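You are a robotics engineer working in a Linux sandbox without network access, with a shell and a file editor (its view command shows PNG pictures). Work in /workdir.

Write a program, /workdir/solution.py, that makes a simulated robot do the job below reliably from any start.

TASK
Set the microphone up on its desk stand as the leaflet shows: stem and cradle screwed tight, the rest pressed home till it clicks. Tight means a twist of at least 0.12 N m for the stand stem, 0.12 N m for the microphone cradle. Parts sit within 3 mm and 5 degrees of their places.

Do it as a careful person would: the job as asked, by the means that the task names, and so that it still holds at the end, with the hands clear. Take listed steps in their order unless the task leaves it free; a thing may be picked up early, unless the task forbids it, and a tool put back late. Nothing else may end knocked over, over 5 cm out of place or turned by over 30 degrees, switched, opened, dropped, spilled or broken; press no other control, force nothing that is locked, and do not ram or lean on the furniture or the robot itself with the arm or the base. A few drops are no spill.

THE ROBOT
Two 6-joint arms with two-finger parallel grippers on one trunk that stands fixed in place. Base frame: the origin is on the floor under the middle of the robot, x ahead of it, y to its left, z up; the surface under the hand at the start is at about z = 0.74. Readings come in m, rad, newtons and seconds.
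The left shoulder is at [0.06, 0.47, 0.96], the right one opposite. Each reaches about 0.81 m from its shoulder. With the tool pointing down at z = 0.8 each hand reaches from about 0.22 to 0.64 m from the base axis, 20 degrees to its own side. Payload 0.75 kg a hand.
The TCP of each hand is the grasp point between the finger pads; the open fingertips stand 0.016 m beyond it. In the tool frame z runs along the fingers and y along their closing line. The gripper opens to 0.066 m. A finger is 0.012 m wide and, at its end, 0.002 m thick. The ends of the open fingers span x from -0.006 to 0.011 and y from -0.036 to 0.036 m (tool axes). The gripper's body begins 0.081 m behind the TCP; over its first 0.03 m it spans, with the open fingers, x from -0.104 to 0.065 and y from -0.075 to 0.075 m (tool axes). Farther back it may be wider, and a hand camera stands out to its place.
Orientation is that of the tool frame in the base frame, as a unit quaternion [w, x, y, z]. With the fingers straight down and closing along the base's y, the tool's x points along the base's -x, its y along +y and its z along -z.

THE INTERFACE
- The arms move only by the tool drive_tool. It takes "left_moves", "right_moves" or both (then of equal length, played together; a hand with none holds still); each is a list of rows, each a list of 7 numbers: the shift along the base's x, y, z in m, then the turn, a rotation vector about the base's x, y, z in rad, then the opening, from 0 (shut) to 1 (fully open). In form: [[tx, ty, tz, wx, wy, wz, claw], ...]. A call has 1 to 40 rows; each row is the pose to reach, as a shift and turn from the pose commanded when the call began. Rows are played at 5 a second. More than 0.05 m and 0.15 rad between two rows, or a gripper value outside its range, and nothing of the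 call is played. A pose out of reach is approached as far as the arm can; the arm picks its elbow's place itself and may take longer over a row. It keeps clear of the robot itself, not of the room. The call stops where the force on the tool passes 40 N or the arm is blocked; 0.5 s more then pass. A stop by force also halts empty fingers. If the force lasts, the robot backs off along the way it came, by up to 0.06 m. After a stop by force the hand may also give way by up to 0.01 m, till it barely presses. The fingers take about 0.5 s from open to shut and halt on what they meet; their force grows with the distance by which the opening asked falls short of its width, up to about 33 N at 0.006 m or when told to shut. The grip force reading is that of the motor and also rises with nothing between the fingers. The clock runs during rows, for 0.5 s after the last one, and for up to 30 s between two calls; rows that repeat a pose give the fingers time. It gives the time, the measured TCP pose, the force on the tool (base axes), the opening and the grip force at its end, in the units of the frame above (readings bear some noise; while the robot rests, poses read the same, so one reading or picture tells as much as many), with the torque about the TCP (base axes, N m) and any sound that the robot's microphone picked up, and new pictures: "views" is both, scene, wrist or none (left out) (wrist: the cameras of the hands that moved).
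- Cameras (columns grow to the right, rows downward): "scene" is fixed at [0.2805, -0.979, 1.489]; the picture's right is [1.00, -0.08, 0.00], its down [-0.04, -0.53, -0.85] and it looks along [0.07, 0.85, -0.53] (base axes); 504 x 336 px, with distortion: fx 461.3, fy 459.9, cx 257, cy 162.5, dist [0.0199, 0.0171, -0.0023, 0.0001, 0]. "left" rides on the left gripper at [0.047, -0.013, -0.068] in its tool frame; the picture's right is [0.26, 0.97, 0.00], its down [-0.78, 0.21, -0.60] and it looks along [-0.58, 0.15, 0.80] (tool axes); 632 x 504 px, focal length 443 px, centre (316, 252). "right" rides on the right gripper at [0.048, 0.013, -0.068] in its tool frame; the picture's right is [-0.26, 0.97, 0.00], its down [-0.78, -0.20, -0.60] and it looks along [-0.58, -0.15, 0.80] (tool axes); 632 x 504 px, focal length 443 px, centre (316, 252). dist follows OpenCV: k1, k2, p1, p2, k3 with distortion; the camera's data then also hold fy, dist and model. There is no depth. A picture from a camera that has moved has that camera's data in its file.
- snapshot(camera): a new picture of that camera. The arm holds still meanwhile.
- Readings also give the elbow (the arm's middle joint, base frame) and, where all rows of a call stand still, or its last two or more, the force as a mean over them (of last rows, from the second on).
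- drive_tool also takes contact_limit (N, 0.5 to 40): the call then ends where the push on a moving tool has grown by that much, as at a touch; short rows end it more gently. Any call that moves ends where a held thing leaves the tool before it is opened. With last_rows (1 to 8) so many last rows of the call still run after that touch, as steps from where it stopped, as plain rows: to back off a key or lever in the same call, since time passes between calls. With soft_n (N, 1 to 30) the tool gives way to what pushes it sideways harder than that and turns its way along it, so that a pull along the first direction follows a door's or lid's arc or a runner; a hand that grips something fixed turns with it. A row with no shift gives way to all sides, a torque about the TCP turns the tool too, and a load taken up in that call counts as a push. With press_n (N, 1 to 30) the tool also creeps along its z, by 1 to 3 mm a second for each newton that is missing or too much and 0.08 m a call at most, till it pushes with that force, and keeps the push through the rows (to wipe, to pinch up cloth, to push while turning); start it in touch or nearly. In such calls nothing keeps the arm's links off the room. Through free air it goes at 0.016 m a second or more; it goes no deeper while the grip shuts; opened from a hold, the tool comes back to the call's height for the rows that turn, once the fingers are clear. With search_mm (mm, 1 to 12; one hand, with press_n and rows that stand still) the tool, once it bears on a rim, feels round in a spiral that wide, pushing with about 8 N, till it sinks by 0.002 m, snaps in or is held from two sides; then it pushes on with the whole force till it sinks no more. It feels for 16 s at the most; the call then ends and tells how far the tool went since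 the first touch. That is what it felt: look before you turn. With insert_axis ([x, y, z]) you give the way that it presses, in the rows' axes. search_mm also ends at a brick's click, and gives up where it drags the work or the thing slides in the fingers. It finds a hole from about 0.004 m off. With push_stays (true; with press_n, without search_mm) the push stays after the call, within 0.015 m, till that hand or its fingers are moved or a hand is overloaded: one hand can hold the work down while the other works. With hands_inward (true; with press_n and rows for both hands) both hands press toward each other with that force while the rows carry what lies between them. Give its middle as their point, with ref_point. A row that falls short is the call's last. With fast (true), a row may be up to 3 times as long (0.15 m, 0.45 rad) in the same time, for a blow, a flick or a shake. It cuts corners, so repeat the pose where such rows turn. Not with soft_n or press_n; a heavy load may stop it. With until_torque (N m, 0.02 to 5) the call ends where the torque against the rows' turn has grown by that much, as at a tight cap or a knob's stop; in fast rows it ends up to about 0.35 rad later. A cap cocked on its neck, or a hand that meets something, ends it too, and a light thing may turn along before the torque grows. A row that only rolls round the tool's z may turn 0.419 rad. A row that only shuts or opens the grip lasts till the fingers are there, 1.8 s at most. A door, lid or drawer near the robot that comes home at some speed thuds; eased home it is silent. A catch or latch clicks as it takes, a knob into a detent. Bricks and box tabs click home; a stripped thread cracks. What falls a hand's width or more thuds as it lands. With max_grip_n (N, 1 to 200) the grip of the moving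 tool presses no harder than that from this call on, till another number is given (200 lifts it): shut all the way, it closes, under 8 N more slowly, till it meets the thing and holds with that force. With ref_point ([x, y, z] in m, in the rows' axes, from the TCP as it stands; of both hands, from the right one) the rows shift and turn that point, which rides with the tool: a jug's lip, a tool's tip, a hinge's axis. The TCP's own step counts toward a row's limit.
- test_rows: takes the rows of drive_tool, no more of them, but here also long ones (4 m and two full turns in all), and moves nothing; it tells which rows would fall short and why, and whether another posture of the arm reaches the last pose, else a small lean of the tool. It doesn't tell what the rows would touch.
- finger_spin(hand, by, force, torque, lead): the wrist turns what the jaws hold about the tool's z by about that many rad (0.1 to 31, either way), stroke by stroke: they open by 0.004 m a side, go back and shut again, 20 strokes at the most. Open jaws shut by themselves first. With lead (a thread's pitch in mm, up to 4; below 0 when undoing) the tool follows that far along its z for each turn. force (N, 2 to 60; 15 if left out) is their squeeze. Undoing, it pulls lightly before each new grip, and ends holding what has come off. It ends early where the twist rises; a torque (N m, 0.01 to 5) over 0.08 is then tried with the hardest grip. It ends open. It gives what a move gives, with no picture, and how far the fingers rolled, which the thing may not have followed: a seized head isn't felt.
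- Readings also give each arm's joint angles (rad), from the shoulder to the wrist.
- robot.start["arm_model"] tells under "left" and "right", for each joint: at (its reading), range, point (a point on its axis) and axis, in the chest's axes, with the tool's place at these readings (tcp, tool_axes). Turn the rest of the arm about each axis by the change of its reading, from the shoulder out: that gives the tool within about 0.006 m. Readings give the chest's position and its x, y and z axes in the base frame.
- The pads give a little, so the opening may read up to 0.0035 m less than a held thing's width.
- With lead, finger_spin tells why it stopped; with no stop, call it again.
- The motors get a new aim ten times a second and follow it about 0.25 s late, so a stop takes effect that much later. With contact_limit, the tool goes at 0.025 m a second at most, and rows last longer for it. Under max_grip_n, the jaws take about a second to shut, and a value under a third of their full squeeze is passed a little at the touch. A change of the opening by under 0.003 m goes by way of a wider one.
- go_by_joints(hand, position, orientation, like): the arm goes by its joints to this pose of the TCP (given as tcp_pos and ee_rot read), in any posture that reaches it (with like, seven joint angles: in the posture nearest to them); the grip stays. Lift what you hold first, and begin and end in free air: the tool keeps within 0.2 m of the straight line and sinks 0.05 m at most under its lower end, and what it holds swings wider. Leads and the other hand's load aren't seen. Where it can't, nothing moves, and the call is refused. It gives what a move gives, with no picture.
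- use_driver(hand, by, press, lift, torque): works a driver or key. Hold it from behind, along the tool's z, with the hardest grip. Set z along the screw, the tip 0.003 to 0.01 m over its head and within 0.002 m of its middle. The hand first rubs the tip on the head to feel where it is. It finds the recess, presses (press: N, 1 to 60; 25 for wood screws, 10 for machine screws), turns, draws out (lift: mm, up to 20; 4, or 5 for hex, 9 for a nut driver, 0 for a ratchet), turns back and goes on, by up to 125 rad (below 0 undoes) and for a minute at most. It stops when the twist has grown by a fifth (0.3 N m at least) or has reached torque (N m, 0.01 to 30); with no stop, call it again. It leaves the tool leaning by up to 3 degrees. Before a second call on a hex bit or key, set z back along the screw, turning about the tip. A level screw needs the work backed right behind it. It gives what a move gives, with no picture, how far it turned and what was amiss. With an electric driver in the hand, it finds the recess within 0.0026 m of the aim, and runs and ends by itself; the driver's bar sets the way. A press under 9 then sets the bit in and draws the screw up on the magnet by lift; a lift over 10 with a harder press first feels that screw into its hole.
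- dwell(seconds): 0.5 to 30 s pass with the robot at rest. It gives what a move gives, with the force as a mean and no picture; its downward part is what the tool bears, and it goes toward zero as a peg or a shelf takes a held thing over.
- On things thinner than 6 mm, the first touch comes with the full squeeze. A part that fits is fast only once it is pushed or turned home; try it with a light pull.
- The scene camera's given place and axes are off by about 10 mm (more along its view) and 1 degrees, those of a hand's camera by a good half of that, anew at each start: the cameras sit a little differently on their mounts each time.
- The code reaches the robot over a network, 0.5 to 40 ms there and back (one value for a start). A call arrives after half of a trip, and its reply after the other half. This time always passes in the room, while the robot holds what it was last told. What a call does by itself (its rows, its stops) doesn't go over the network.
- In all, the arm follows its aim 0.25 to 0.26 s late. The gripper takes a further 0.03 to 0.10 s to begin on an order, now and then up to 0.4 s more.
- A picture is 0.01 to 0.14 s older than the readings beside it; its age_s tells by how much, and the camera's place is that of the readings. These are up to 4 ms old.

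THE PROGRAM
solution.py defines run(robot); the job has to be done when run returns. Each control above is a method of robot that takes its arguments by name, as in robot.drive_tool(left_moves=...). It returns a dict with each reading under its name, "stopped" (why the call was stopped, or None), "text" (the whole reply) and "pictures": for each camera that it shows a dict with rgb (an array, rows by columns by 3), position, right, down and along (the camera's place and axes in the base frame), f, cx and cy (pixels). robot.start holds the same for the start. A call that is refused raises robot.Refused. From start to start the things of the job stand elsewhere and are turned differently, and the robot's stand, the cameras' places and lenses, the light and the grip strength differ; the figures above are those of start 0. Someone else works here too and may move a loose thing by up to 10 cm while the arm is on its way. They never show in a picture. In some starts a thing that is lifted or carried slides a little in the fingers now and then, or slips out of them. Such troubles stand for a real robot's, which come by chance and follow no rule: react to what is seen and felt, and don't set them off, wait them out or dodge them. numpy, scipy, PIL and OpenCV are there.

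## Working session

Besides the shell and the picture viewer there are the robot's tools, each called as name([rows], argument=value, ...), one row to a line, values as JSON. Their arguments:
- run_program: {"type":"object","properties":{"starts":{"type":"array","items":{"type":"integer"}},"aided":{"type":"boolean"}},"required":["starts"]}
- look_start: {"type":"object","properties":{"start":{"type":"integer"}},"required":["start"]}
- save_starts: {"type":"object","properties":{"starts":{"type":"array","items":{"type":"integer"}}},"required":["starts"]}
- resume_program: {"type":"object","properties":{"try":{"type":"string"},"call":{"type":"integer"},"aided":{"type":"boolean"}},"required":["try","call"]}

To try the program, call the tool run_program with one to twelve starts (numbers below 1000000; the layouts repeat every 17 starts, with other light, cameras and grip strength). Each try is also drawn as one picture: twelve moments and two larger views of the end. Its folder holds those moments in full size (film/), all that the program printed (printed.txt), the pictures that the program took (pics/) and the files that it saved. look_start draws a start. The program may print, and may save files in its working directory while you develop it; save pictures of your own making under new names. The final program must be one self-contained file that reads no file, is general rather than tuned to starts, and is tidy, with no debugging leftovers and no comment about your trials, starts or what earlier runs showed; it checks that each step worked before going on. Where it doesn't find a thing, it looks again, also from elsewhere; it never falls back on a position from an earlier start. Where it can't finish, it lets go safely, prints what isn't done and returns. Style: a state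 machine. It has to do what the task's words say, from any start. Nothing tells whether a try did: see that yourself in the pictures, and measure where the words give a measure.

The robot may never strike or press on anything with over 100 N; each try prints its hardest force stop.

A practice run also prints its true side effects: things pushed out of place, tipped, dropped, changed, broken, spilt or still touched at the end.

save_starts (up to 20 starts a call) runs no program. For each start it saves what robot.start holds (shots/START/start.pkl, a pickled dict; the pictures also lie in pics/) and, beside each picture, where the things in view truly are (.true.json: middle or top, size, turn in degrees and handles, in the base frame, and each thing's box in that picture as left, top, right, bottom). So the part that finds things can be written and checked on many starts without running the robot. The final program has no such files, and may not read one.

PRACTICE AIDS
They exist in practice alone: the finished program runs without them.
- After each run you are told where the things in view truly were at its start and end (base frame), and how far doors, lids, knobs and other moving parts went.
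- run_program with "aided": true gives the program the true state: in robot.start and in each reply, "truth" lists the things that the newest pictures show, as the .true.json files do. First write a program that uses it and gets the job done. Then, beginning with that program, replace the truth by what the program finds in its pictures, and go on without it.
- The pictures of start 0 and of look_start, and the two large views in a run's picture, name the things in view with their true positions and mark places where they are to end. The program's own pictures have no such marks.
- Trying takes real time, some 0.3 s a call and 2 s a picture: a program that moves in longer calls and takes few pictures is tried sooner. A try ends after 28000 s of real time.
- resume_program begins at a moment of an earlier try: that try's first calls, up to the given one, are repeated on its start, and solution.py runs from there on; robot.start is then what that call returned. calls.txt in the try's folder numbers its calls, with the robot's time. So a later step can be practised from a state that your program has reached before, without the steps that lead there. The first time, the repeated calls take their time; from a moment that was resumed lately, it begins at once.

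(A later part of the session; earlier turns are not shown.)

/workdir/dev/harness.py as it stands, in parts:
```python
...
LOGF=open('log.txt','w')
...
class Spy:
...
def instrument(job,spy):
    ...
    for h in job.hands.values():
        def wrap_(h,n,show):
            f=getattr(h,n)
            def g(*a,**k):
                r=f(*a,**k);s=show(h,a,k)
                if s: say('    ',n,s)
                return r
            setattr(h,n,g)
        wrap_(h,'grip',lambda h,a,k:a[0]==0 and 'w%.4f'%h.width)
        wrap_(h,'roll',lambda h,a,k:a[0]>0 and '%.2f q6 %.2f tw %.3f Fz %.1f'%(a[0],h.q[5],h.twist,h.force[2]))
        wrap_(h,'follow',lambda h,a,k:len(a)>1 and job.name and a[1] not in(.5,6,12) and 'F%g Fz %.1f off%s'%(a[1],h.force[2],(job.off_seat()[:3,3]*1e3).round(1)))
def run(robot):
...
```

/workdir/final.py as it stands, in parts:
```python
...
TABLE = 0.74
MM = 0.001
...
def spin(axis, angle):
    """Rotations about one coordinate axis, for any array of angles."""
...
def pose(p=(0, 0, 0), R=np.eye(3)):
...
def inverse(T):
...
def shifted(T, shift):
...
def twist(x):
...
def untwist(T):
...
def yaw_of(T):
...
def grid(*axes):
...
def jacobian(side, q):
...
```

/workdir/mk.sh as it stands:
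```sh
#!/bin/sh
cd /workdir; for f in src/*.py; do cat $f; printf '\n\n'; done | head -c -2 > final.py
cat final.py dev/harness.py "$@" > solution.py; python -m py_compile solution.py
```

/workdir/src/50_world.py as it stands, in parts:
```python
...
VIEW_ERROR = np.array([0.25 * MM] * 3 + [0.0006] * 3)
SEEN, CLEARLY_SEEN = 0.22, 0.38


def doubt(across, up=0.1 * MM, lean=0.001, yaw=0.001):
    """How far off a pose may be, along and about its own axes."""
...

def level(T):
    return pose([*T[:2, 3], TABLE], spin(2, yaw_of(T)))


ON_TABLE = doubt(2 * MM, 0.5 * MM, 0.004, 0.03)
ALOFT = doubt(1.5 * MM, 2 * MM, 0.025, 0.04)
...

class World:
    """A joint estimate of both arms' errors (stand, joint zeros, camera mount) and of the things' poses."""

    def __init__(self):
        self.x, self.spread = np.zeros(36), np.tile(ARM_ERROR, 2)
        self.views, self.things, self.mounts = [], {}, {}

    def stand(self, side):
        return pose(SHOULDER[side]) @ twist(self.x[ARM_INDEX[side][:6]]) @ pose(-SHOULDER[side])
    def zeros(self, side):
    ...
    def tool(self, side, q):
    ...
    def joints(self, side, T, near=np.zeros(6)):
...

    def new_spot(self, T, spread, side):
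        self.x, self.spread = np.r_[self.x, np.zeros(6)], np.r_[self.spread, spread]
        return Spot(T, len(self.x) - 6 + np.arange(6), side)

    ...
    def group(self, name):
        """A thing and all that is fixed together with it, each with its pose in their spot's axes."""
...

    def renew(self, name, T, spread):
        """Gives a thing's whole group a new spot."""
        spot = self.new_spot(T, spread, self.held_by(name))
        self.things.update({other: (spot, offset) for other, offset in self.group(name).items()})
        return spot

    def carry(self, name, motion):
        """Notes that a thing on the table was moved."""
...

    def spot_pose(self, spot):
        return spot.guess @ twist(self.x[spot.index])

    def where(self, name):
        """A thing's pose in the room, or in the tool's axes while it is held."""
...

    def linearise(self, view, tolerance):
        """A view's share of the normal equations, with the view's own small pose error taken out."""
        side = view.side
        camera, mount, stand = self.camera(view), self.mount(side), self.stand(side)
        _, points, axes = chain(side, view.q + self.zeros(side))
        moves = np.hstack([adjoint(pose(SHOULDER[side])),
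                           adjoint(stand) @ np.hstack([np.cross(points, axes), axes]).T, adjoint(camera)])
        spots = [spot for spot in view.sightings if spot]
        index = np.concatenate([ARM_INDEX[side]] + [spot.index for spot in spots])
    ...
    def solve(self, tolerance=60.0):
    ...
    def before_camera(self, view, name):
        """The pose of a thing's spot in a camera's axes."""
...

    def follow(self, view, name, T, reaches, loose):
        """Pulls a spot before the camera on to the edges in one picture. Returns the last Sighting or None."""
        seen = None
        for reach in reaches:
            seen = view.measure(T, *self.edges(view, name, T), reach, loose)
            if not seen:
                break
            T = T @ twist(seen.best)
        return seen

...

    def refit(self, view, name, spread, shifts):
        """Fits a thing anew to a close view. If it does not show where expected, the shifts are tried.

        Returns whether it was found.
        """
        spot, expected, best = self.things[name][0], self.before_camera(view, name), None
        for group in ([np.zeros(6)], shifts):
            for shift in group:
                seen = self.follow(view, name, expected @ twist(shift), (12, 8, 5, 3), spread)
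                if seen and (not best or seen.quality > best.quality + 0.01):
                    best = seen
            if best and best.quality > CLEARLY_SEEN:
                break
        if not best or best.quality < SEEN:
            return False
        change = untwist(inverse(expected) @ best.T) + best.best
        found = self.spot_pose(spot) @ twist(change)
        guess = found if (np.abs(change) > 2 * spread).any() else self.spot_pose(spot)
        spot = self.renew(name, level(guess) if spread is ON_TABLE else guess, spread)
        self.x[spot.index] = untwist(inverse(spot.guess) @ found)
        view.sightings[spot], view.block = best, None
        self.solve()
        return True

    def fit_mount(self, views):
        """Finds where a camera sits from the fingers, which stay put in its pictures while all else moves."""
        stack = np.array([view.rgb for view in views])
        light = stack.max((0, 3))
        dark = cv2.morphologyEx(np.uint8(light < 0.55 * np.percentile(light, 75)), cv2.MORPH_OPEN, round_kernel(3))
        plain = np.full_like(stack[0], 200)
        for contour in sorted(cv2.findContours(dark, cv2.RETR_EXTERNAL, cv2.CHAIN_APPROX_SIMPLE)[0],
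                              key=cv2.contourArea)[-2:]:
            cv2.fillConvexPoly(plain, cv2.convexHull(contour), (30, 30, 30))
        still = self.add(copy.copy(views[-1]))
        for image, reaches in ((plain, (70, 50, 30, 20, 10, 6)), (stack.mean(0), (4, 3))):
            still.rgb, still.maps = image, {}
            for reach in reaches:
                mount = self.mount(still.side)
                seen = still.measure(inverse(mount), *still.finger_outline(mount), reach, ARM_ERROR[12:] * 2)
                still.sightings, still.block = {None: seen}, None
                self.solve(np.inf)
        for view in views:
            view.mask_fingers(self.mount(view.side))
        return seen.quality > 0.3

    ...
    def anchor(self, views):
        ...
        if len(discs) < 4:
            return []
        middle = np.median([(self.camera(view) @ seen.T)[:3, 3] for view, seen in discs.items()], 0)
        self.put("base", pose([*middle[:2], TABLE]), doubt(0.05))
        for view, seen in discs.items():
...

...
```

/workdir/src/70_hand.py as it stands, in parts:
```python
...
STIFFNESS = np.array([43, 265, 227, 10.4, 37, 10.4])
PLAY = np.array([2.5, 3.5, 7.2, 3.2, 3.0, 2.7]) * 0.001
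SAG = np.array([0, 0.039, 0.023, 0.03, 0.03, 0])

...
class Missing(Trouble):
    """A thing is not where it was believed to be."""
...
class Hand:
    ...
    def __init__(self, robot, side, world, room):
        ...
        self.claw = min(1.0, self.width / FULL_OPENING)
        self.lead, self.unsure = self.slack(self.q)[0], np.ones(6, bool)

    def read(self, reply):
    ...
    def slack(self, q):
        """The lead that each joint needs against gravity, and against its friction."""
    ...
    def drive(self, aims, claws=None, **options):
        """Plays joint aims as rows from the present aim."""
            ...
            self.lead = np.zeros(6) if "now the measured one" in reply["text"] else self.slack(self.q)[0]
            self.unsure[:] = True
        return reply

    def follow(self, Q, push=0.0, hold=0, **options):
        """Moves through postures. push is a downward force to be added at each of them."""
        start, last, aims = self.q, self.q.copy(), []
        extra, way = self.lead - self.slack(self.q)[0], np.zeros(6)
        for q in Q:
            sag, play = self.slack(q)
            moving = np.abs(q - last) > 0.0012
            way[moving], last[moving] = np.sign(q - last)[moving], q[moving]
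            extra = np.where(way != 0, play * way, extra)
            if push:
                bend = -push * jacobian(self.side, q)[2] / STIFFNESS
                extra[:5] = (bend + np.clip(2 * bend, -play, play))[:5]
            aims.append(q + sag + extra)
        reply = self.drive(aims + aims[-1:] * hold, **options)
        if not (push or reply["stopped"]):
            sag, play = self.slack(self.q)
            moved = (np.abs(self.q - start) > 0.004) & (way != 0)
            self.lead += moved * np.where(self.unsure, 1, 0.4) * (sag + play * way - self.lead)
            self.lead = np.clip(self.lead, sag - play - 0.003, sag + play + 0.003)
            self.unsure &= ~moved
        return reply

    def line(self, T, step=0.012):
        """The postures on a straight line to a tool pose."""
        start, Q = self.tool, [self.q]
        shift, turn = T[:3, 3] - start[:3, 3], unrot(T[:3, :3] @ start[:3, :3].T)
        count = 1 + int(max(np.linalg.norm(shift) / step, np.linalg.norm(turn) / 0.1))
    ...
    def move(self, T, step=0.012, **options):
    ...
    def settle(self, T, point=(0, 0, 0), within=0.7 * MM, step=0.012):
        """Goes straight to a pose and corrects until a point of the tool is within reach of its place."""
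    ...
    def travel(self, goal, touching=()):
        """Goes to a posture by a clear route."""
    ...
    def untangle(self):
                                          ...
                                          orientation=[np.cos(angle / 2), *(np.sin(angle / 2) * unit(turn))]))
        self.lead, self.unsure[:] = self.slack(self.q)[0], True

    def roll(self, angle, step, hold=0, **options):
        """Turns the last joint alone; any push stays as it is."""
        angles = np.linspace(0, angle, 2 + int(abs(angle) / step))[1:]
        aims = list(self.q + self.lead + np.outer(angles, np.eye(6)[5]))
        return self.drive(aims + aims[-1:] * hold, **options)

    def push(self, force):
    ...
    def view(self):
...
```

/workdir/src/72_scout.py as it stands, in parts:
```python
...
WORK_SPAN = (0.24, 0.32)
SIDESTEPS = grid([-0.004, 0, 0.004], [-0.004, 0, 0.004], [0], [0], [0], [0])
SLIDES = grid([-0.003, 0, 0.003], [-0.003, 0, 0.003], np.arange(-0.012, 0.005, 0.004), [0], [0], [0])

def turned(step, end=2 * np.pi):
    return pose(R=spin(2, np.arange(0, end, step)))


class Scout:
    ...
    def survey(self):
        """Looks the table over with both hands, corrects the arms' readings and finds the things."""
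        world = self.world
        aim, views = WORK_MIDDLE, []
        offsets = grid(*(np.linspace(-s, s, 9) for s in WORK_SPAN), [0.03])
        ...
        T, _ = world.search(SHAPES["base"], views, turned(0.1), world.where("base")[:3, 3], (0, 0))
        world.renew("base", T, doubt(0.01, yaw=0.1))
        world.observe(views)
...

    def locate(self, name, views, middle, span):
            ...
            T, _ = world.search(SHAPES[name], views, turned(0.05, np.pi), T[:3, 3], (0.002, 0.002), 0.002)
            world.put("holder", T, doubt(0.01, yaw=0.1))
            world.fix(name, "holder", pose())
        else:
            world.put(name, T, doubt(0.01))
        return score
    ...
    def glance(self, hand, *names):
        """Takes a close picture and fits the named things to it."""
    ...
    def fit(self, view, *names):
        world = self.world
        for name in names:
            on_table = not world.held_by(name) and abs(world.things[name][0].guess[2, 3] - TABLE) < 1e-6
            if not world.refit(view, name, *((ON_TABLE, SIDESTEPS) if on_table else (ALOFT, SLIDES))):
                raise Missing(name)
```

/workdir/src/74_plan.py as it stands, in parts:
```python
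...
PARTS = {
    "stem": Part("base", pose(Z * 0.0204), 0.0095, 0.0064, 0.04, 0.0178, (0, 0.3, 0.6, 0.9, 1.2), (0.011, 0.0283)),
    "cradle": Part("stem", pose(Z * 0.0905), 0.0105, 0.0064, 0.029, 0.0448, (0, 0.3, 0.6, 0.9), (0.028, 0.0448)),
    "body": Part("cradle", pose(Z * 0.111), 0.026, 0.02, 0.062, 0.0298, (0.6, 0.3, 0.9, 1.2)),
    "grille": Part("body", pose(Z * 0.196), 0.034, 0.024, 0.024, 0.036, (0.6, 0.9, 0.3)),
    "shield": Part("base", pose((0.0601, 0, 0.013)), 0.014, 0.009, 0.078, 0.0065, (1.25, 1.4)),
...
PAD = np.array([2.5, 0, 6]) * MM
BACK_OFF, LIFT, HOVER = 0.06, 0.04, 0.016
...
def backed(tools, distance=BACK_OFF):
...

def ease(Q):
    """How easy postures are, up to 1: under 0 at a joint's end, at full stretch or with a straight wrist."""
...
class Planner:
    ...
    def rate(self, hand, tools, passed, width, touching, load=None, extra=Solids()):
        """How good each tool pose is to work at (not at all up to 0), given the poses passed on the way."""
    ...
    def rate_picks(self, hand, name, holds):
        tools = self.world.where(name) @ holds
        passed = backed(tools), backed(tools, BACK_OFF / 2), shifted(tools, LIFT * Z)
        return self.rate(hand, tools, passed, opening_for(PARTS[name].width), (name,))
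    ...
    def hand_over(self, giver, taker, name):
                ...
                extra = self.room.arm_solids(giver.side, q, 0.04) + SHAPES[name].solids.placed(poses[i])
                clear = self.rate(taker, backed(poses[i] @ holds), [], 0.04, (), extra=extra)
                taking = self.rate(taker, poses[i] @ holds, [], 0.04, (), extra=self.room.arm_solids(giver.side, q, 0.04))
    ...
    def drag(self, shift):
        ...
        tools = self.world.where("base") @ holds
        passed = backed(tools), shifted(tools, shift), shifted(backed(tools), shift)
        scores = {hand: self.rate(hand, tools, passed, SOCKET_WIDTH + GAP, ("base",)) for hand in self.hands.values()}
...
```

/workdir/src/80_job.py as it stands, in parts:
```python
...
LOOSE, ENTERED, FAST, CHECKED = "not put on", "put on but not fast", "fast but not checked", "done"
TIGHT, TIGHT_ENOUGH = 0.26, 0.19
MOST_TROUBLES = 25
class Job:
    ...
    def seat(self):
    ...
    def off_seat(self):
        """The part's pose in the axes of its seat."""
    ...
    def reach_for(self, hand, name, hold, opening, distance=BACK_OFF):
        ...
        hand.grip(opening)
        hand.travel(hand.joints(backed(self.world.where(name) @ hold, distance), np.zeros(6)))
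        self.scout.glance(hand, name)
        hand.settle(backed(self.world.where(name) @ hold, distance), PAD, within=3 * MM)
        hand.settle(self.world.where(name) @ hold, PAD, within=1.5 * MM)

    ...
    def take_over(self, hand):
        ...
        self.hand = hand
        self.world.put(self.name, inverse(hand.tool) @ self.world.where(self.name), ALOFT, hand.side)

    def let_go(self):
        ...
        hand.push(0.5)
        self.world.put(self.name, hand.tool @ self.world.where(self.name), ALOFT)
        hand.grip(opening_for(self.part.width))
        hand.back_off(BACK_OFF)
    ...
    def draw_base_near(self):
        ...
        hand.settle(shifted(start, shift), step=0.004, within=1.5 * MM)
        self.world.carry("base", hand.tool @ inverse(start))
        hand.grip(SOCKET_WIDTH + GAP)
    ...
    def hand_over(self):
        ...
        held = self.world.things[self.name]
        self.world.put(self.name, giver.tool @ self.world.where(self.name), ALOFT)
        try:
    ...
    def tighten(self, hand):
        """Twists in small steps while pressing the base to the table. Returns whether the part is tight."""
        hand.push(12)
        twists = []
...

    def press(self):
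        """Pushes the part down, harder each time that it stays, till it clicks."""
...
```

run_program(starts=[11], aided=true)

```text
start 11: the program ran to its end; ended at 329 s after 203 calls; force stops 0; side effects: none; picture: runs/028_start11/film.png
truly, at the start (base frame, m): stand stem middle [0.336, -0.196, 0.78], turned 71.0 degrees; microphone cradle middle [0.588, -0.213, 0.763], turned -63.0 degrees; microphone body middle [0.444, -0.204, 0.799], turned -64.0 degrees; mesh grille middle [0.575, 0.025, 0.766], turned -119.0 degrees; pop shield middle [0.447, 0.076, 0.869], turned -7.0 degrees; shield holder middle [0.447, 0.076, 0.752], turned -7.0 degrees; new valve middle [0.45, 0.22, 0.791], turned -90.0 degrees; stand base middle [0.44, -0.078, 0.758], turned -90.0 degrees; valve holder middle [0.45, 0.22, 0.751], turned -90.0 degrees; milky valve middle [0.456, 0.369, 0.828], turned -90.0 degrees; preamp gain knob middle [0.413, 0.331, 0.764], turned to -140.0 degrees (shut -140.0, open 140.0); valve guard middle [0.456, 0.395, 0.859], turned -90.0 degrees; cassette album middle [0.435, -0.435, 0.774], turned -22.0 degrees; valve middle [0.456, 0.421, 0.828], turned -90.0 degrees
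truly, at the end (base frame, m): stand stem middle [0.44, -0.07, 0.802], turned 17.0 degrees; microphone cradle middle [0.44, -0.07, 0.86], turned -95.0 degrees; microphone body middle [0.444, -0.204, 0.799], turned -64.0 degrees; mesh grille middle [0.575, 0.025, 0.766], turned -119.0 degrees; pop shield middle [0.447, 0.076, 0.869], turned -6.0 degrees; stand base middle [0.44, -0.078, 0.758], turned -90.0 degrees; shield holder middle [0.447, 0.076, 0.752], turned -7.0 degrees; thumb nut middle [0.456, 0.463, 0.892], turned -90.0 degrees; new valve middle [0.45, 0.22, 0.791], turned -90.0 degrees; valve guard middle [0.456, 0.395, 0.859], turned -90.0 degrees; valve holder middle [0.45, 0.22, 0.751], turned -90.0 degrees; thumb nut middle [0.456, 0.327, 0.892], turned -90.0 degrees; leaflet middle [0.768, -0.063, 0.873], turned -89.0 degrees; cassette album middle [0.435, -0.435, 0.774], turned -22.0 degrees; valve preamp middle [0.48, 0.395, 0.817], turned -90.0 degrees; scrap tray middle [0.47, 0.575, 0.754], turned -88.0 degrees
truly, parts that move: preamp gain knob turns from -140 (shut) to 140 (open) degrees: -140 at the start, -140 to -140 on the way, -140 at the end; brown mailer left lid wing turns from 90 (shut) to 0 (open) degrees: 0 at the start, 0 to 0 on the way, 0 at the end; brown mailer left back ear turns from 90 (shut) to 0 (open) degrees: 0 at the start, 0 to 0 on the way, 0 at the end; brown mailer left inner wall turns from 90 (shut) to 0 (open) degrees: 0 at the start, 0 to 0 on the way, 0 at the end; brown mailer left wall top turns from 90 (shut) to 0 (open) degrees: 0 at the start, 0 to 0 on the way, 0 at the end; brown mailer left outer wall turns from 90 (shut) to 0 (open) degrees: -0 at the start, -0 to -0 on the way, -0 at the end; brown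 mailer lid turns from 90 (shut) to 0 (open) degrees: -0 at the start, -0 to -0 on the way, -0 at the end; brown mailer back wall turns from 90 (shut) to 0 (open) degrees: -0 at the start, -0 to -0 on the way, -0 at the end
trouble: the cradle is not where it was
203 calls, cpu 25 ['done', 'put on but not fast', 'not put on', 'not put on', 'not put on']
```

```bash
cd /workdir && cat runs/028_start11/log.txt | cut -c1-190; ls runs/028_start11 runs/028_start11/ov | head -50 | tr '\n' ' '
```

```text
== 0 t0 survey None None
== 32 t62 pick stem None
  v18 c36 r stem q0.38/175 d[ 0.2 -0.1  0.3][0.1 0.1 0. ]
  v19 c38 r stem q0.35/177 d[ 0.2 -0.1  0.2][-0.1 -0.2  0. ]
     grip w0.0168
  v20 c43 r stem q0.41/152 d[ 0.7 -1.1  1.1][ 0.  -0.2  0. ]
== 43 t93 enter stem right
  v21 c45 r stem q0.44/152 d[-0.1  0.1  0. ][0.2 0.  0. ] base q0.86/31 d[ 0.1 -0.8  0.9][0. 0. 0.] off[ 0.3  0.4 24.4] l0.9 T[0.442, -0.069, 0.825] 1
  v22 c50 r stem q0.41/152 d[-0. -0.  0.][0. 0. 0.] base q0.85/30 d[ 0.3 -0.3 -0.4][0. 0. 0.] off[-1.7  0.3 14.6] l0.2 T[0.44, -0.067, 0.815] 0
  v23 c53 r stem q0.41/152 d[-0.  0.  0.][0. 0. 0.] base q0.86/29 d[-0.  -0.   0.1][0. 0. 0.] off[-0.1  0.  12.6] l0.1 T[0.44, -0.068, 0.813] 0
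     follow F4 Fz 3.5 off[1.4 0.  5.9]
  v24 c56 r stem q0.42/151 d[ 0.2 -0.1  0. ][-0.1 -0.4  0. ] base q0.85/29 d[ 0.4  0.1 -0.3][0. 0. 0.] off[0.7 0.  6. ] l0.2 T[0.44, -0.07, 0.807] 0
== 56 t106 start_thread stem right
     follow F4 Fz 7.3 off[0.9 0.4 5.9]
== 60 t112 screw stem right
  v25 c63 r stem q0.45/180 d[0.7 0.5 0.7][ 0.5 -0.3  0. ]
  v26 c66 r stem q0.33/125 d[ 0.2  0.1 -1.1][-0.3  0.7  0. ] base q0.84/33 d[-0.1  0.3  0.1][0. 0. 0.] off[-0.  -0.3  5.3] l0.6 T[0.44, -0.07, 0.807] 0
     grip w0.0262
     roll 2.90 q6 1.44 tw 0.055 Fz 13.0
  v27 c76 r stem q0.31/123 d[-0.5  0.2 -0.7][-0.2  0.3  0. ] base q0.83/34 d[ 0.2 -0.4 -0. ][0. 0. 0.] off[ 0.1 -0.3  4.6] l1.0 T[0.44, -0.07, 0.806] 0
     grip w0.0270
     roll 2.90 q6 1.45 tw 0.030 Fz 11.5
  v28 c85 r stem q0.33/125 d[ 0.3  0.6 -2.5][ 0.6 -0.7  0. ] base q0.82/34 d[ 0.6 -0.3 -0.2][0. 0. 0.] off[-1.1 -0.3  2.3] l0.2 T[0.44, -0.07, 0.805] 0
     grip w0.0270
     roll 2.90 q6 1.44 tw 0.056 Fz 12.4
  v29 c94 r stem q0.29/122 d[-0.1  0.1 -0.6][0. 0. 0.] base q0.82/33 d[-0.2 -0.1 -0.1][0. 0. 0.] off[-0.9 -0.3  1.8] l0.3 T[0.439, -0.07, 0.805] 0
     grip w0.0266
     roll 2.90 q6 1.45 tw 0.027 Fz 16.2
  v30 c103 r stem q0.33/125 d[-0.1 -0.5  0.3][-0.3  0.2  0. ] base q0.83/34 d[-0.3  0.2 -0.1][0. 0. 0.] off[-0.2 -0.3  2.2] l0.4 T[0.44, -0.07, 0.804] 0
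     grip w0.0272
     roll 2.90 q6 1.45 tw 0.028 Fz 11.4
  v31 c112 r stem q0.34/124 d[ 0.   0.9 -1.9][ 0.5 -0.8  0. ] base q0.78/34 d[ 0.7 -0.7  0.2][0. 0. 0.] off[-1.3 -0.3  0.1] l0.6 T[0.439, -0.071, 0.803] 0
     grip w0.0267
     roll 2.90 q6 1.45 tw 0.017 Fz 10.4
  v32 c121 r stem q0.36/125 d[ 0.6 -0.1 -0.9][0.1 0.  0. ] base q0.80/34 d[-0.4  0.4 -0.2][0. 0. 0.] off[-1.3 -0.3 -0.6] l0.7 T[0.439, -0.07, 0.803] 0
     grip w0.0270
  ! 128 stopped in row 25 (right hand): the torque grew by the amount asked; the commanded pose is now the measured one None
     roll 2.90 q6 0.95 tw -0.125 Fz 0.8
     roll 0.04 q6 0.94 tw 0.113 Fz 11.1
     roll 0.04 q6 0.97 tw 0.243 Fz 11.2
     roll 0.04 q6 1.00 tw 0.254 Fz 11.9
     roll 0.04 q6 1.05 tw 0.121 Fz 6.0
  v33 c137 r stem q0.44/160 d[-0.3 -0.9  1.5][-0.5  0.3  0. ] base q0.84/34 d[-0.5  0.4 -0. ][0. 0. 0.] off[-0.1 -0.1  0.9] l0.2 T[0.44, -0.07, 0.802] 0
     grip w0.0270
  ! 144 stopped in row 8 (right hand): the torque grew by the amount asked; the commanded pose is now the measured one None
     roll 2.90 q6 -0.90 tw -0.084 Fz 1.9
     roll 0.04 q6 -0.89 tw 0.164 Fz 9.1
     roll 0.04 q6 -0.86 tw 0.214 Fz 9.5
     roll 0.04 q6 -0.82 tw 0.253 Fz 9.0
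     roll 0.04 q6 -0.79 tw 0.251 Fz 9.4
     roll 0.04 q6 -0.76 tw 0.192 Fz 7.0
== 153 t272 check stem right
  v34 c158 r base q0.59/197 d[ 0.7 -0.2 -0.5][ 0.   0.  -0.3] stem q0.41/186 d[-0.9  0.  -0.3][-0.2  0.2  0. ] off[-0.1 -0.5  1.1] l0.1 T[0.44, -0.07, 0.802] 0
  v35 c158 r base q0.55/177 d[ 0.1 -0.3  0.1][ 0.1  0.  -0.2] stem q0.47/164 d[0.5 0.2 0.2][ 0.2 -1.   0. ] off[-0.7 -0.1  1.3] l0.8 T[0.44, -0.07, 0.802] 0
== 158 t281 pick cradle right
  v36 c162 r cradle q0.48/186 d[-1.  -0.7  0.1][0. 0. 0.]
  v37 c165 r cradle q0.42/193 d[-0.   0.4  0. ][ 0.  -0.1  0. ]
     grip w0.0429
  v38 c170 r cradle q0.37/185 d[-0.4 -0.8  0.3][ 0.  -0.3  0. ]
== 170 t296 enter cradle right
  v39 c172 r cradle q0.40/186 d[-0.1 -0.  -0. ][0.  0.1 0. ] base q0.48/74 d[-0.6  1.4  0.4][ 0.  -0.1  0. ] off[ 0.1 -1.7 25.7] l0.4 T[0.439, -0.069, 0.879] 1
  v40 c177 r cradle q0.39/186 d[-0. -0.  0.][0. 0. 0.] base q0.47/76 d[ 0.3 -0.6  0.1][0.2 0.1 0. ] off[ 0.3 -1.4 11.7] l0.6 T[0.438, -0.07, 0.865] 1
  v41 c179 r cradle q0.39/186 d[-0.1 -0.   0. ][0.  0.1 0. ] base q0.43/72 d[-0.2  0.6 -0. ][-0.2 -0.1  0. ] off[ 0.2 -0.8 14.5] l0.2 T[0.44, -0.07, 0.868] 0
  v42 c184 r cradle q0.39/186 d[ 0.  0. -0.][0. 0. 0.] base q0.44/74 d[ 0.1  0.1 -0.2][-0.1 -0.1  0. ] off[ 1.4 -1.1 12.7] l0.2 T[0.44, -0.071, 0.866] 0
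  v43 c189 r cradle q0.38/186 d[ 0.  0. -0.][0. 0. 0.] base q0.43/72 d[-0.2  0.3 -0.2][-0.2 -0.1  0. ] off[ 1.  -0.8 13.2] l0.2 T[0.441, -0.07, 0.866] 0
     follow F4 Fz 6.8 off[ 1.2 -1.9  7.8]
  v44 c192 r cradle q0.38/184 d[0.3 0.2 0.1][ 0.6 -0.8  0. ] base q0.48/73 d[ 0.1 -0.3  0.2][0.3 0.1 0. ] off[ 0.7 -0.7  7.6] l0.3 T[0.44, -0.07, 0.861] 0
== 192 t314 start_thread cradle right
     follow F4 Fz 11.4 off[ 0.4 -1.2  7.3]
== 196 t320 screw cradle right
  v45 c199 r cradle q0.47/154 d[1.1 2.1 0.4][ 4.3 -2.   0. ]
  v46 c203 r cradle None base None off[-0.5  0.7  7.8] l4.3 T[0.44, -0.07, 0.86] 0
== 203 t328 recover cradle right the cradle is not where it was
runs/028_start11: calls.txt film film.png log.txt ov pics printed.txt solution.py state.pkl  runs/028_start11/ov: 018.jpg 019.jpg 020.jpg 021.jpg 022.jpg 023.jpg 024.jpg 025.jpg 026.jpg 027.jpg 028.jpg 029.jpg 030.jpg 031.jpg 032.jpg 033.jpg 034.jpg 035.jpg 036.jpg 037.jpg 038.jpg 039.jpg 040.jpg 041.jpg 042.jpg 043.jpg 044.jpg 045.jpg 046.jpg 
```

```bash
cd /workdir && cat mont.py; cd runs/028_start11/ov && python /workdir/mont.py /workdir/m1.png 4 0.75 0 018.jpg 020.jpg 021.jpg 023.jpg 026.jpg 034.jpg 036.jpg 038.jpg 039.jpg 043.jpg 045.jpg 046.jpg
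```

```text
import sys
from PIL import Image, ImageDraw
def mont(files,out,cols=3,scale=1.0,rot=0):
    ims=[Image.open(f).convert('RGB') for f in files]
    if rot: ims=[i.rotate(rot) for i in ims]
    w=int(max(i.width for i in ims)*scale);h=int(max(i.height for i in ims)*scale)
    rows=(len(ims)+cols-1)//cols
    W=Image.new('RGB',(w*cols,h*rows))
    for k,(i,f) in enumerate(zip(ims,files)):
        i=i.resize((int(i.width*scale),int(i.height*scale)),Image.LANCZOS)
        ImageDraw.Draw(i).text((3,3),'/'.join(f.split('/')[-3:]),fill=(0,255,0))
        W.paste(i,(w*(k%cols),h*(k//cols)))
    W.save(out)
if __name__=='__main__':
    mont(sys.argv[5:],sys.argv[1],int(sys.argv[2]),float(sys.argv[3]),int(sys.argv[4]))
```

View /workdir/m1.png

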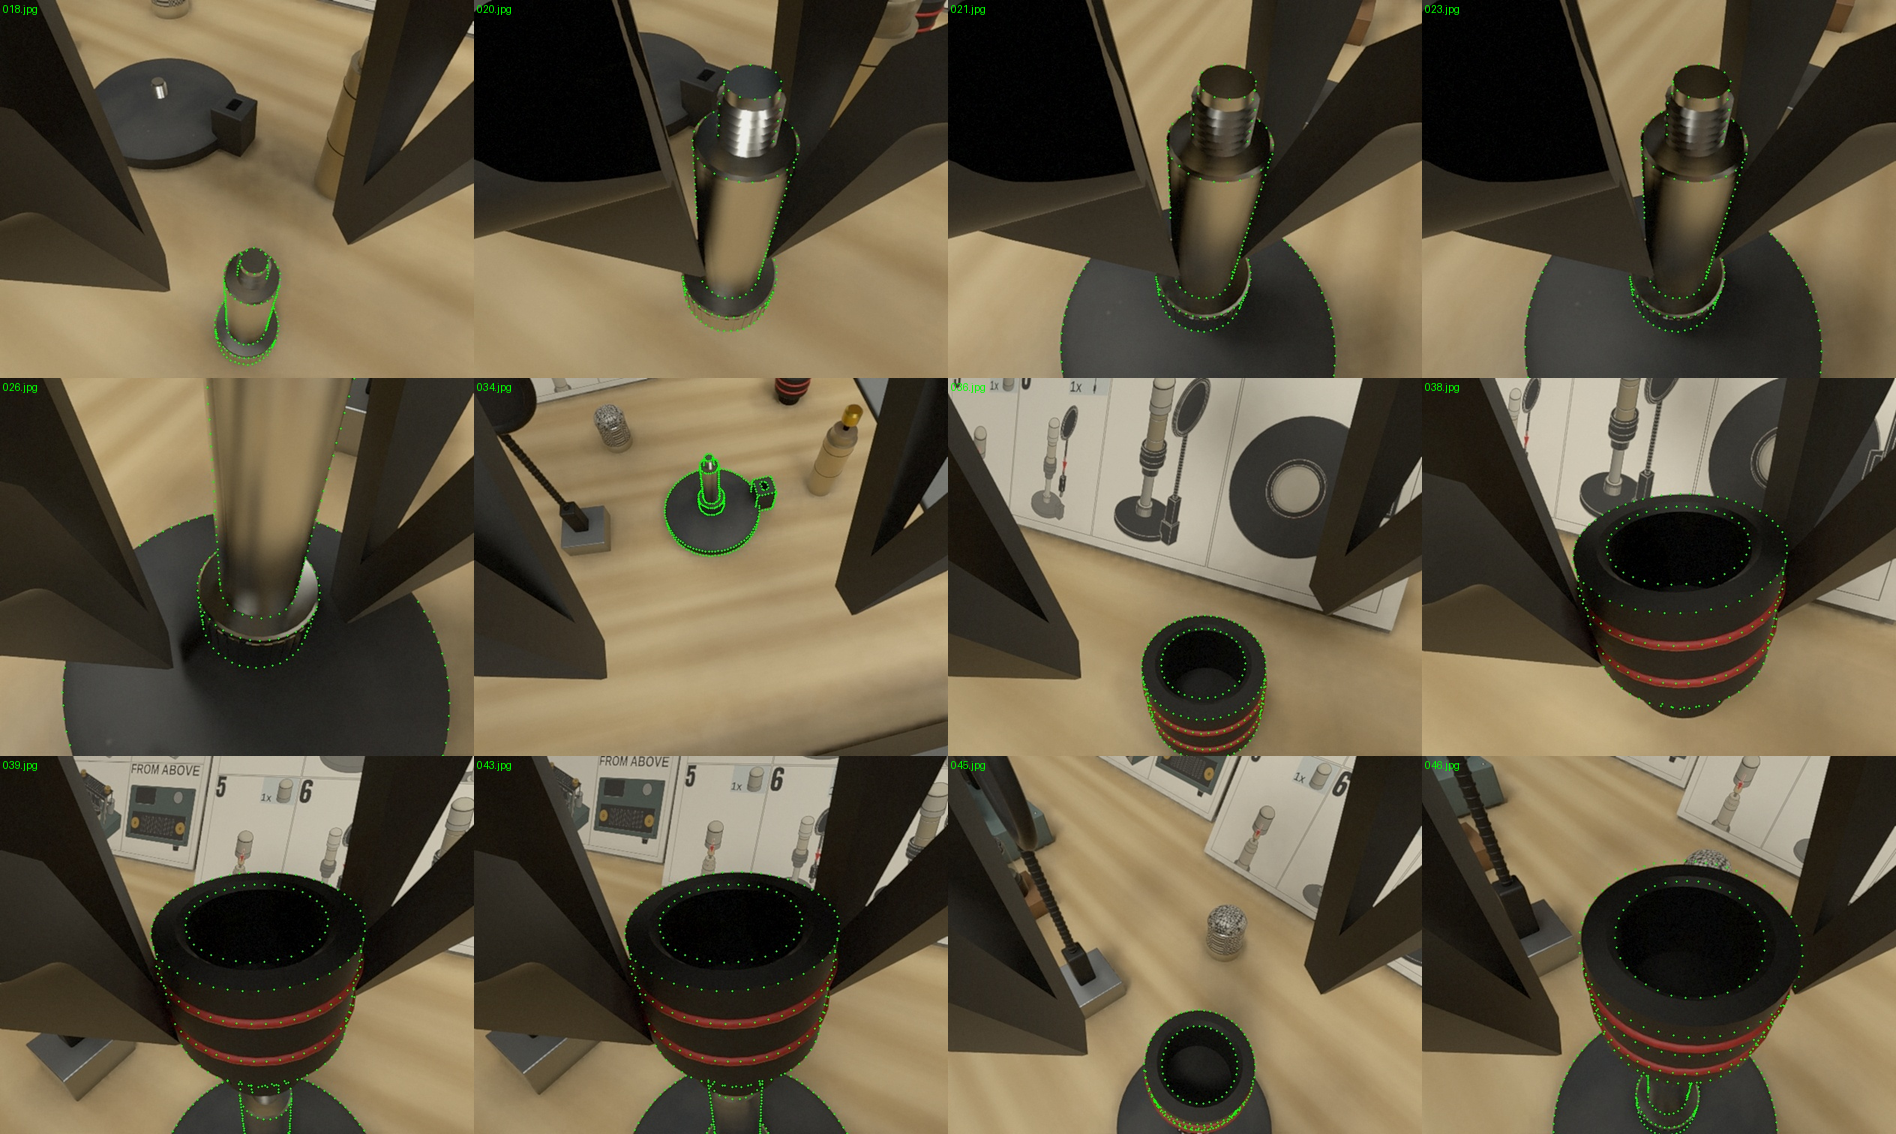

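```bash
cd /workdir && export OMP_NUM_THREADS=1 OPENBLAS_NUM_THREADS=1 && cat > dev/ed.py <<'E'
def edit(p,*pairs):
    p='/workdir/'+(p if '/' in p else 'src/'+p);s=open(p).read()
    for a,b in pairs:
        assert s.count(a)==1,(p,a,s.count(a))
        s=s.replace(a,b)
    open(p,'w').write(s)
def between(p,a,b):
    s=open('/workdir/'+(p if '/' in p else 'src/'+p)).read();i=s.index(a);return s[i:s.index(b,i) if b else None]
E
python - <<'E'
exec(open('/workdir/dev/ed.py').read())
W='50_world.py'
edit(W,
(between(W,'def level(T)','class World'),'''ON_TABLE, ON_STAND, IN_HAND = "on the table", "on the stand", "in a hand"
UNREST = {ON_TABLE: doubt(1.5 * MM, 0.5 * MM, 0.004, 0.03), ON_STAND: doubt(1.2 * MM, 2 * MM, 0.006),
          IN_HAND: doubt(1.2 * MM, 1.5 * MM, 0.012, 0.03)}
SHIFTS = {ON_TABLE: grid(*[[-0.004, 0, 0.004]] * 2, *[[0]] * 4),
          ON_STAND: grid(*[[-0.003, 0, 0.003]] * 3, *[[0]] * 3),
          IN_HAND: grid(*[[-0.003, 0, 0.003]] * 2, np.arange(-0.012, 0.005, 0.004), *[[0]] * 3)}


@dataclass(eq=False)
class Spot:
    """A pose that a thing kept for a while: in the room, or in the axes of the tool on one side."""
    guess: np.ndarray
    index: np.ndarray
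    rest: str
    side: str


'''),
(between(W,'    def new_spot','    def fix'),'''    def new_spot(self, T, rest, side, spread):
        if rest != IN_HAND:
            T = pose([*T[:2, 3], TABLE if rest == ON_TABLE else T[2, 3]], spin(2, yaw_of(T)))
        self.x, self.spread = np.r_[self.x, np.zeros(6)], np.r_[self.spread, UNREST[rest] * spread]
        return Spot(T, len(self.x) - 6 + np.arange(6), rest, side)

    def put(self, name, T, rest=ON_TABLE, side=None, spread=1.0, offset=pose()):
        """Gives a thing a spot of its own."""
        self.things[name] = self.new_spot(T, rest, side, spread), offset

'''),
(between(W,'    def renew','    def spot_pose'),'''    def renew(self, name, T, spread=1.0):
        """Gives a thing's whole group a new spot."""
        old = self.things[name][0]
        spot = self.new_spot(T, old.rest, old.side, spread)
        self.things.update({other: (spot, offset) for other, offset in self.group(name).items()})
        return spot

'''),
(between(W,'    def refit','    def fit_mount'),'''    def refit(self, view, name):
        """Fits a thing anew to a close view, also a little off where it is expected. Returns whether it shows."""
        spot, expected, best = self.things[name][0], self.before_camera(view, name), None
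        for shifts in ([np.zeros(6)], SHIFTS[spot.rest]):
            for shift in shifts:
                seen = self.follow(view, name, expected @ twist(shift), (12, 8, 5, 3), UNREST[spot.rest])
                if seen and (not best or seen.quality > best.quality + 0.01):
                    best = seen
            if best and best.quality > CLEARLY_SEEN:
                break
        if not best or best.quality < SEEN:
            return False
        found = self.spot_pose(spot) @ inverse(expected) @ best.T @ twist(best.best)
        guess = spot.guess if spot.rest == IN_HAND else self.spot_pose(spot)
        moved = (np.abs(untwist(inverse(guess) @ found)) > 2.5 * UNREST[spot.rest]).any()
        spot = self.renew(name, found if moved else guess)
        self.x[spot.index] = untwist(inverse(spot.guess) @ found)
        view.sightings[spot], view.block = best, None
        self.solve()
        return True

'''),
('self.put("base", pose([*middle[:2], TABLE]), doubt(0.05))','self.put("base", pose(middle), spread=FRESH * [5, 5, 1, 1, 1, 0.01])'),
('SEEN, CLEARLY_SEEN = 0.22, 0.38\n','SEEN, CLEARLY_SEEN = 0.22, 0.34\nFRESH = np.array([7, 7, 0.2, 0.25, 0.25, 3])\n'),
)
S='72_scout.py'
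edit(S,('world.renew("base", T, doubt(0.01, yaw=0.1))','world.renew("base", T, FRESH)'),
('world.put("holder", T, doubt(0.01, yaw=0.1))','world.put("holder", T, spread=FRESH)'),
('world.put(name, T, doubt(0.01))','world.put(name, T, spread=FRESH)'),
(between(S,'SIDESTEPS','\n\ndef turned'),''),
(between(S,'        world = self.world\n        for name in names:','                raise Missing(name)'),'''        for name in names:
            if not self.world.refit(view, name):
'''))
J='80_job.py'
edit(J,('self.world.where(self.name), ALOFT, hand.side)','self.world.where(self.name), IN_HAND, hand.side)'),
('self.world.put(self.name, hand.tool @ self.world.where(self.name), ALOFT)\n        hand.grip','self.world.put(self.name, self.seat() @ pose(self.off_seat()[2, 3] * Z) @ self.turn, ON_STAND)\n        hand.grip'),
('giver.tool @ self.world.where(self.name), ALOFT)','giver.tool @ self.world.where(self.name), IN_HAND, spread=2)'),
('self.world.carry("base", hand.tool @ inverse(start))','self.world.renew("base", hand.tool @ inverse(start) @ self.world.where("base"))'),
(between(J,'        hand.travel(hand.joints(backed(self.world.where(name) @ hold, distance)','        hand.settle(self.world.where(name) @ hold, PAD, within=1.5'),
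'''        hand.travel(hand.joints(standing_off(self.world.where(name) @ hold, distance), np.zeros(6)))
        self.scout.glance(hand, name)
        hand.move(backed(self.world.where(name) @ hold, distance / 2))
'''),
('TIGHT, TIGHT_ENOUGH = 0.26, 0.19','TIGHT, TIGHT_ENOUGH = 0.23, 0.19'),
(between(J,'        hand.push(12)','    def press'),'''        hand.push(10)
        twists = [0]
        for _ in range(12):
            hand.roll(0.03, 0.1, hold=3)
            twists.append(hand.twist)
            if min(twists[-2:]) > TIGHT or len(twists) > 4 and twists[-1] < max(twists[:-2]):
                break
        return np.sort(twists)[-2:].mean() > TIGHT_ENOUGH

'''))
P='74_plan.py'
edit(P,('''def ease(Q)''','''def standing_off(tools, distance=BACK_OFF):
    """Poses short of a grasp from which the camera has the thing well in view."""
    return tools @ pose((0.018, 0, -distance))


def ease(Q)'''),
('passed = backed(tools), backed(tools, BACK_OFF / 2), shifted(tools, LIFT * Z)','passed = standing_off(tools), backed(tools, BACK_OFF / 2), shifted(tools, LIFT * Z)'),
('passed = backed(tools), shifted(tools, shift)','passed = standing_off(tools), shifted(tools, shift)'),
('self.rate(taker, backed(poses[i] @ holds)','self.rate(taker, standing_off(poses[i] @ holds)'),
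('pose(Z * 0.0204), 0.0095, 0.0064,','pose(Z * 0.0214), 0.0085, 0.0054,'),
('pose(Z * 0.0905), 0.0105, 0.0064,','pose(Z * 0.0915), 0.0095, 0.006,'),
('pose(Z * 0.111)','pose(Z * 0.112)'),('pose(Z * 0.196)','pose(Z * 0.197)'))
H='70_hand.py'
edit(H,(between(H,'    def follow','    def line'),'''    def follow(self, Q, push=0.0, hold=0, **options):
        """Moves through postures. push is a downward force to be added at each of them."""
        start, last, aims = self.q, self.q.copy(), []
        extra, way = self.lead - self.slack(self.q)[0], self.way.copy()
        for q in Q:
            sag, play = self.slack(q)
            change = np.sign(q - last) * (np.abs(q - last) > NOTICED)
            anew = (change != 0) & ((way == 0) | (np.abs(q - start) > 0.02))
            extra = np.where(anew, play * change, extra + play * (change - way) * (change != 0))
            way, last = np.where(change != 0, change, way), np.where(change != 0, q, last)
            if push:
                bend = -push * jacobian(self.side, q)[2] / STIFFNESS
                extra[:5], way[:] = (bend + np.clip(2 * bend, -play, play))[:5], 0
            aims.append(q + sag + extra)
        reply = self.drive(aims + aims[-1:] * hold, **options)
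        if not reply["stopped"]:
            self.way = way
        if not (push or reply["stopped"]):
            sag, play = self.slack(self.q)
            moved = np.abs(self.q - start) > 0.01
            self.lead += moved * np.where(self.unsure, 1, 0.4) * (sag + play * way - self.lead)
            self.lead = np.clip(self.lead, sag - play - 0.004, sag + play + 0.004)
            self.unsure &= ~moved
        return reply

'''),
("self.lead, self.unsure = self.slack(self.q)[0], np.ones(6, bool)","self.lead, self.way, self.unsure = self.slack(self.q)[0], np.zeros(6), np.ones(6, bool)"),
("            self.unsure[:] = True\n","            self.way[:], self.unsure[:] = 0, True\n"),
("self.lead, self.unsure[:] = self.slack(self.q)[0], True","self.lead, self.way[:], self.unsure[:] = self.slack(self.q)[0], 0, True"),
("SAG = np","NOTICED = np.array([0.5, 0.6, 0.9, 1.5, 1.2, 2]) * 0.001\nSAG = np"),
('''        aims = list(self.q + self.lead + np.outer''','''        self.way[5] = 0
        aims = list(self.q + self.lead + np.outer'''))
edit('dev/harness.py',('''        wrap_(h,'grip',''','''        wrap_(h,'move',lambda h,a,k:VERBOSE and 'err %s dq %s lead %s'%(((h.tool[:3,3]-a[0][:3,3])*1e3).round(1),((h.q-h.joints(a[0]))*1e3).round(1),((h.lead-h.slack(h.q)[0])*1e3).round(1)))
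        wrap_(h,'grip','''),("LOGF=","VERBOSE=1;LOGF="),("(.5,6,12)","(.5,6,10)"))
E
./mk.sh
```

```text
(no output)
```

run_program(starts=[11])

```text
start 11: the program ran to its end; ended at 563 s after 326 calls; force stops 0; side effects: mic body is still touched; picture: runs/029_start11/film.png
truly, at the start (base frame, m): stand stem middle [0.336, -0.196, 0.78], turned 71.0 degrees; microphone cradle middle [0.588, -0.213, 0.763], turned -63.0 degrees; microphone body middle [0.444, -0.204, 0.799], turned -64.0 degrees; mesh grille middle [0.575, 0.025, 0.766], turned -119.0 degrees; pop shield middle [0.447, 0.076, 0.869], turned -7.0 degrees; shield holder middle [0.447, 0.076, 0.752], turned -7.0 degrees; new valve middle [0.45, 0.22, 0.791], turned -90.0 degrees; stand base middle [0.44, -0.078, 0.758], turned -90.0 degrees; valve holder middle [0.45, 0.22, 0.751], turned -90.0 degrees; milky valve middle [0.456, 0.369, 0.828], turned -90.0 degrees; preamp gain knob middle [0.413, 0.331, 0.764], turned to -140.0 degrees (shut -140.0, open 140.0); valve guard middle [0.456, 0.395, 0.859], turned -90.0 degrees; cassette album middle [0.435, -0.435, 0.774], turned -22.0 degrees; valve middle [0.456, 0.421, 0.828], turned -90.0 degrees
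truly, at the end (base frame, m): stand stem middle [0.44, -0.069, 0.801], turned 68.0 degrees; microphone cradle middle [0.44, -0.069, 0.854], turned 93.0 degrees; microphone body middle [0.44, -0.071, 0.952], turned -96.0 degrees; mesh grille middle [0.575, 0.025, 0.766], turned -119.0 degrees; pop shield middle [0.447, 0.076, 0.869], turned -7.0 degrees; stand base middle [0.44, -0.077, 0.758], turned -91.0 degrees; shield holder middle [0.447, 0.076, 0.752], turned -7.0 degrees; valve guard middle [0.456, 0.395, 0.859], turned -90.0 degrees; thumb nut middle [0.456, 0.327, 0.892], turned -90.0 degrees; new valve middle [0.45, 0.22, 0.791], turned -90.0 degrees; leaflet middle [0.768, -0.063, 0.873], turned -89.0 degrees; milky valve middle [0.456, 0.369, 0.828], turned -90.0 degrees; valve holder middle [0.45, 0.22, 0.751], turned -90.0 degrees; preamp gain knob middle [0.413, 0.331, 0.764], turned to -140.0 degrees (shut -140.0, open 140.0); cassette album middle [0.435, -0.435, 0.774], turned -22.0 degrees; valve preamp middle [0.48, 0.395, 0.817], turned -90.0 degrees
truly, parts that move: preamp gain knob turns from -140 (shut) to 140 (open) degrees: -140 at the start, -140 to -140 on the way, -140 at the end; brown mailer left lid wing turns from 90 (shut) to 0 (open) degrees: 0 at the start, 0 to 0 on the way, 0 at the end; brown mailer left back ear turns from 90 (shut) to 0 (open) degrees: 0 at the start, 0 to 0 on the way, 0 at the end; brown mailer left inner wall turns from 90 (shut) to 0 (open) degrees: 0 at the start, 0 to 0 on the way, 0 at the end; brown mailer left wall top turns from 90 (shut) to 0 (open) degrees: 0 at the start, 0 to 0 on the way, 0 at the end; brown mailer left outer wall turns from 90 (shut) to 0 (open) degrees: -0 at the start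, -0 to -0 on the way, -0 at the end; brown mailer lid turns from 90 (shut) to 0 (open) degrees: -0 at the start, -0 to -0 on the way, -0 at the end; brown mailer back wall turns from 90 (shut) to 0 (open) degrees: -0 at the start, -0 to -0 on the way, -0 at the end
trouble: the base is not where it was
326 calls, cpu 25 ['done', 'done', 'not put on', 'not put on', 'not put on']
```

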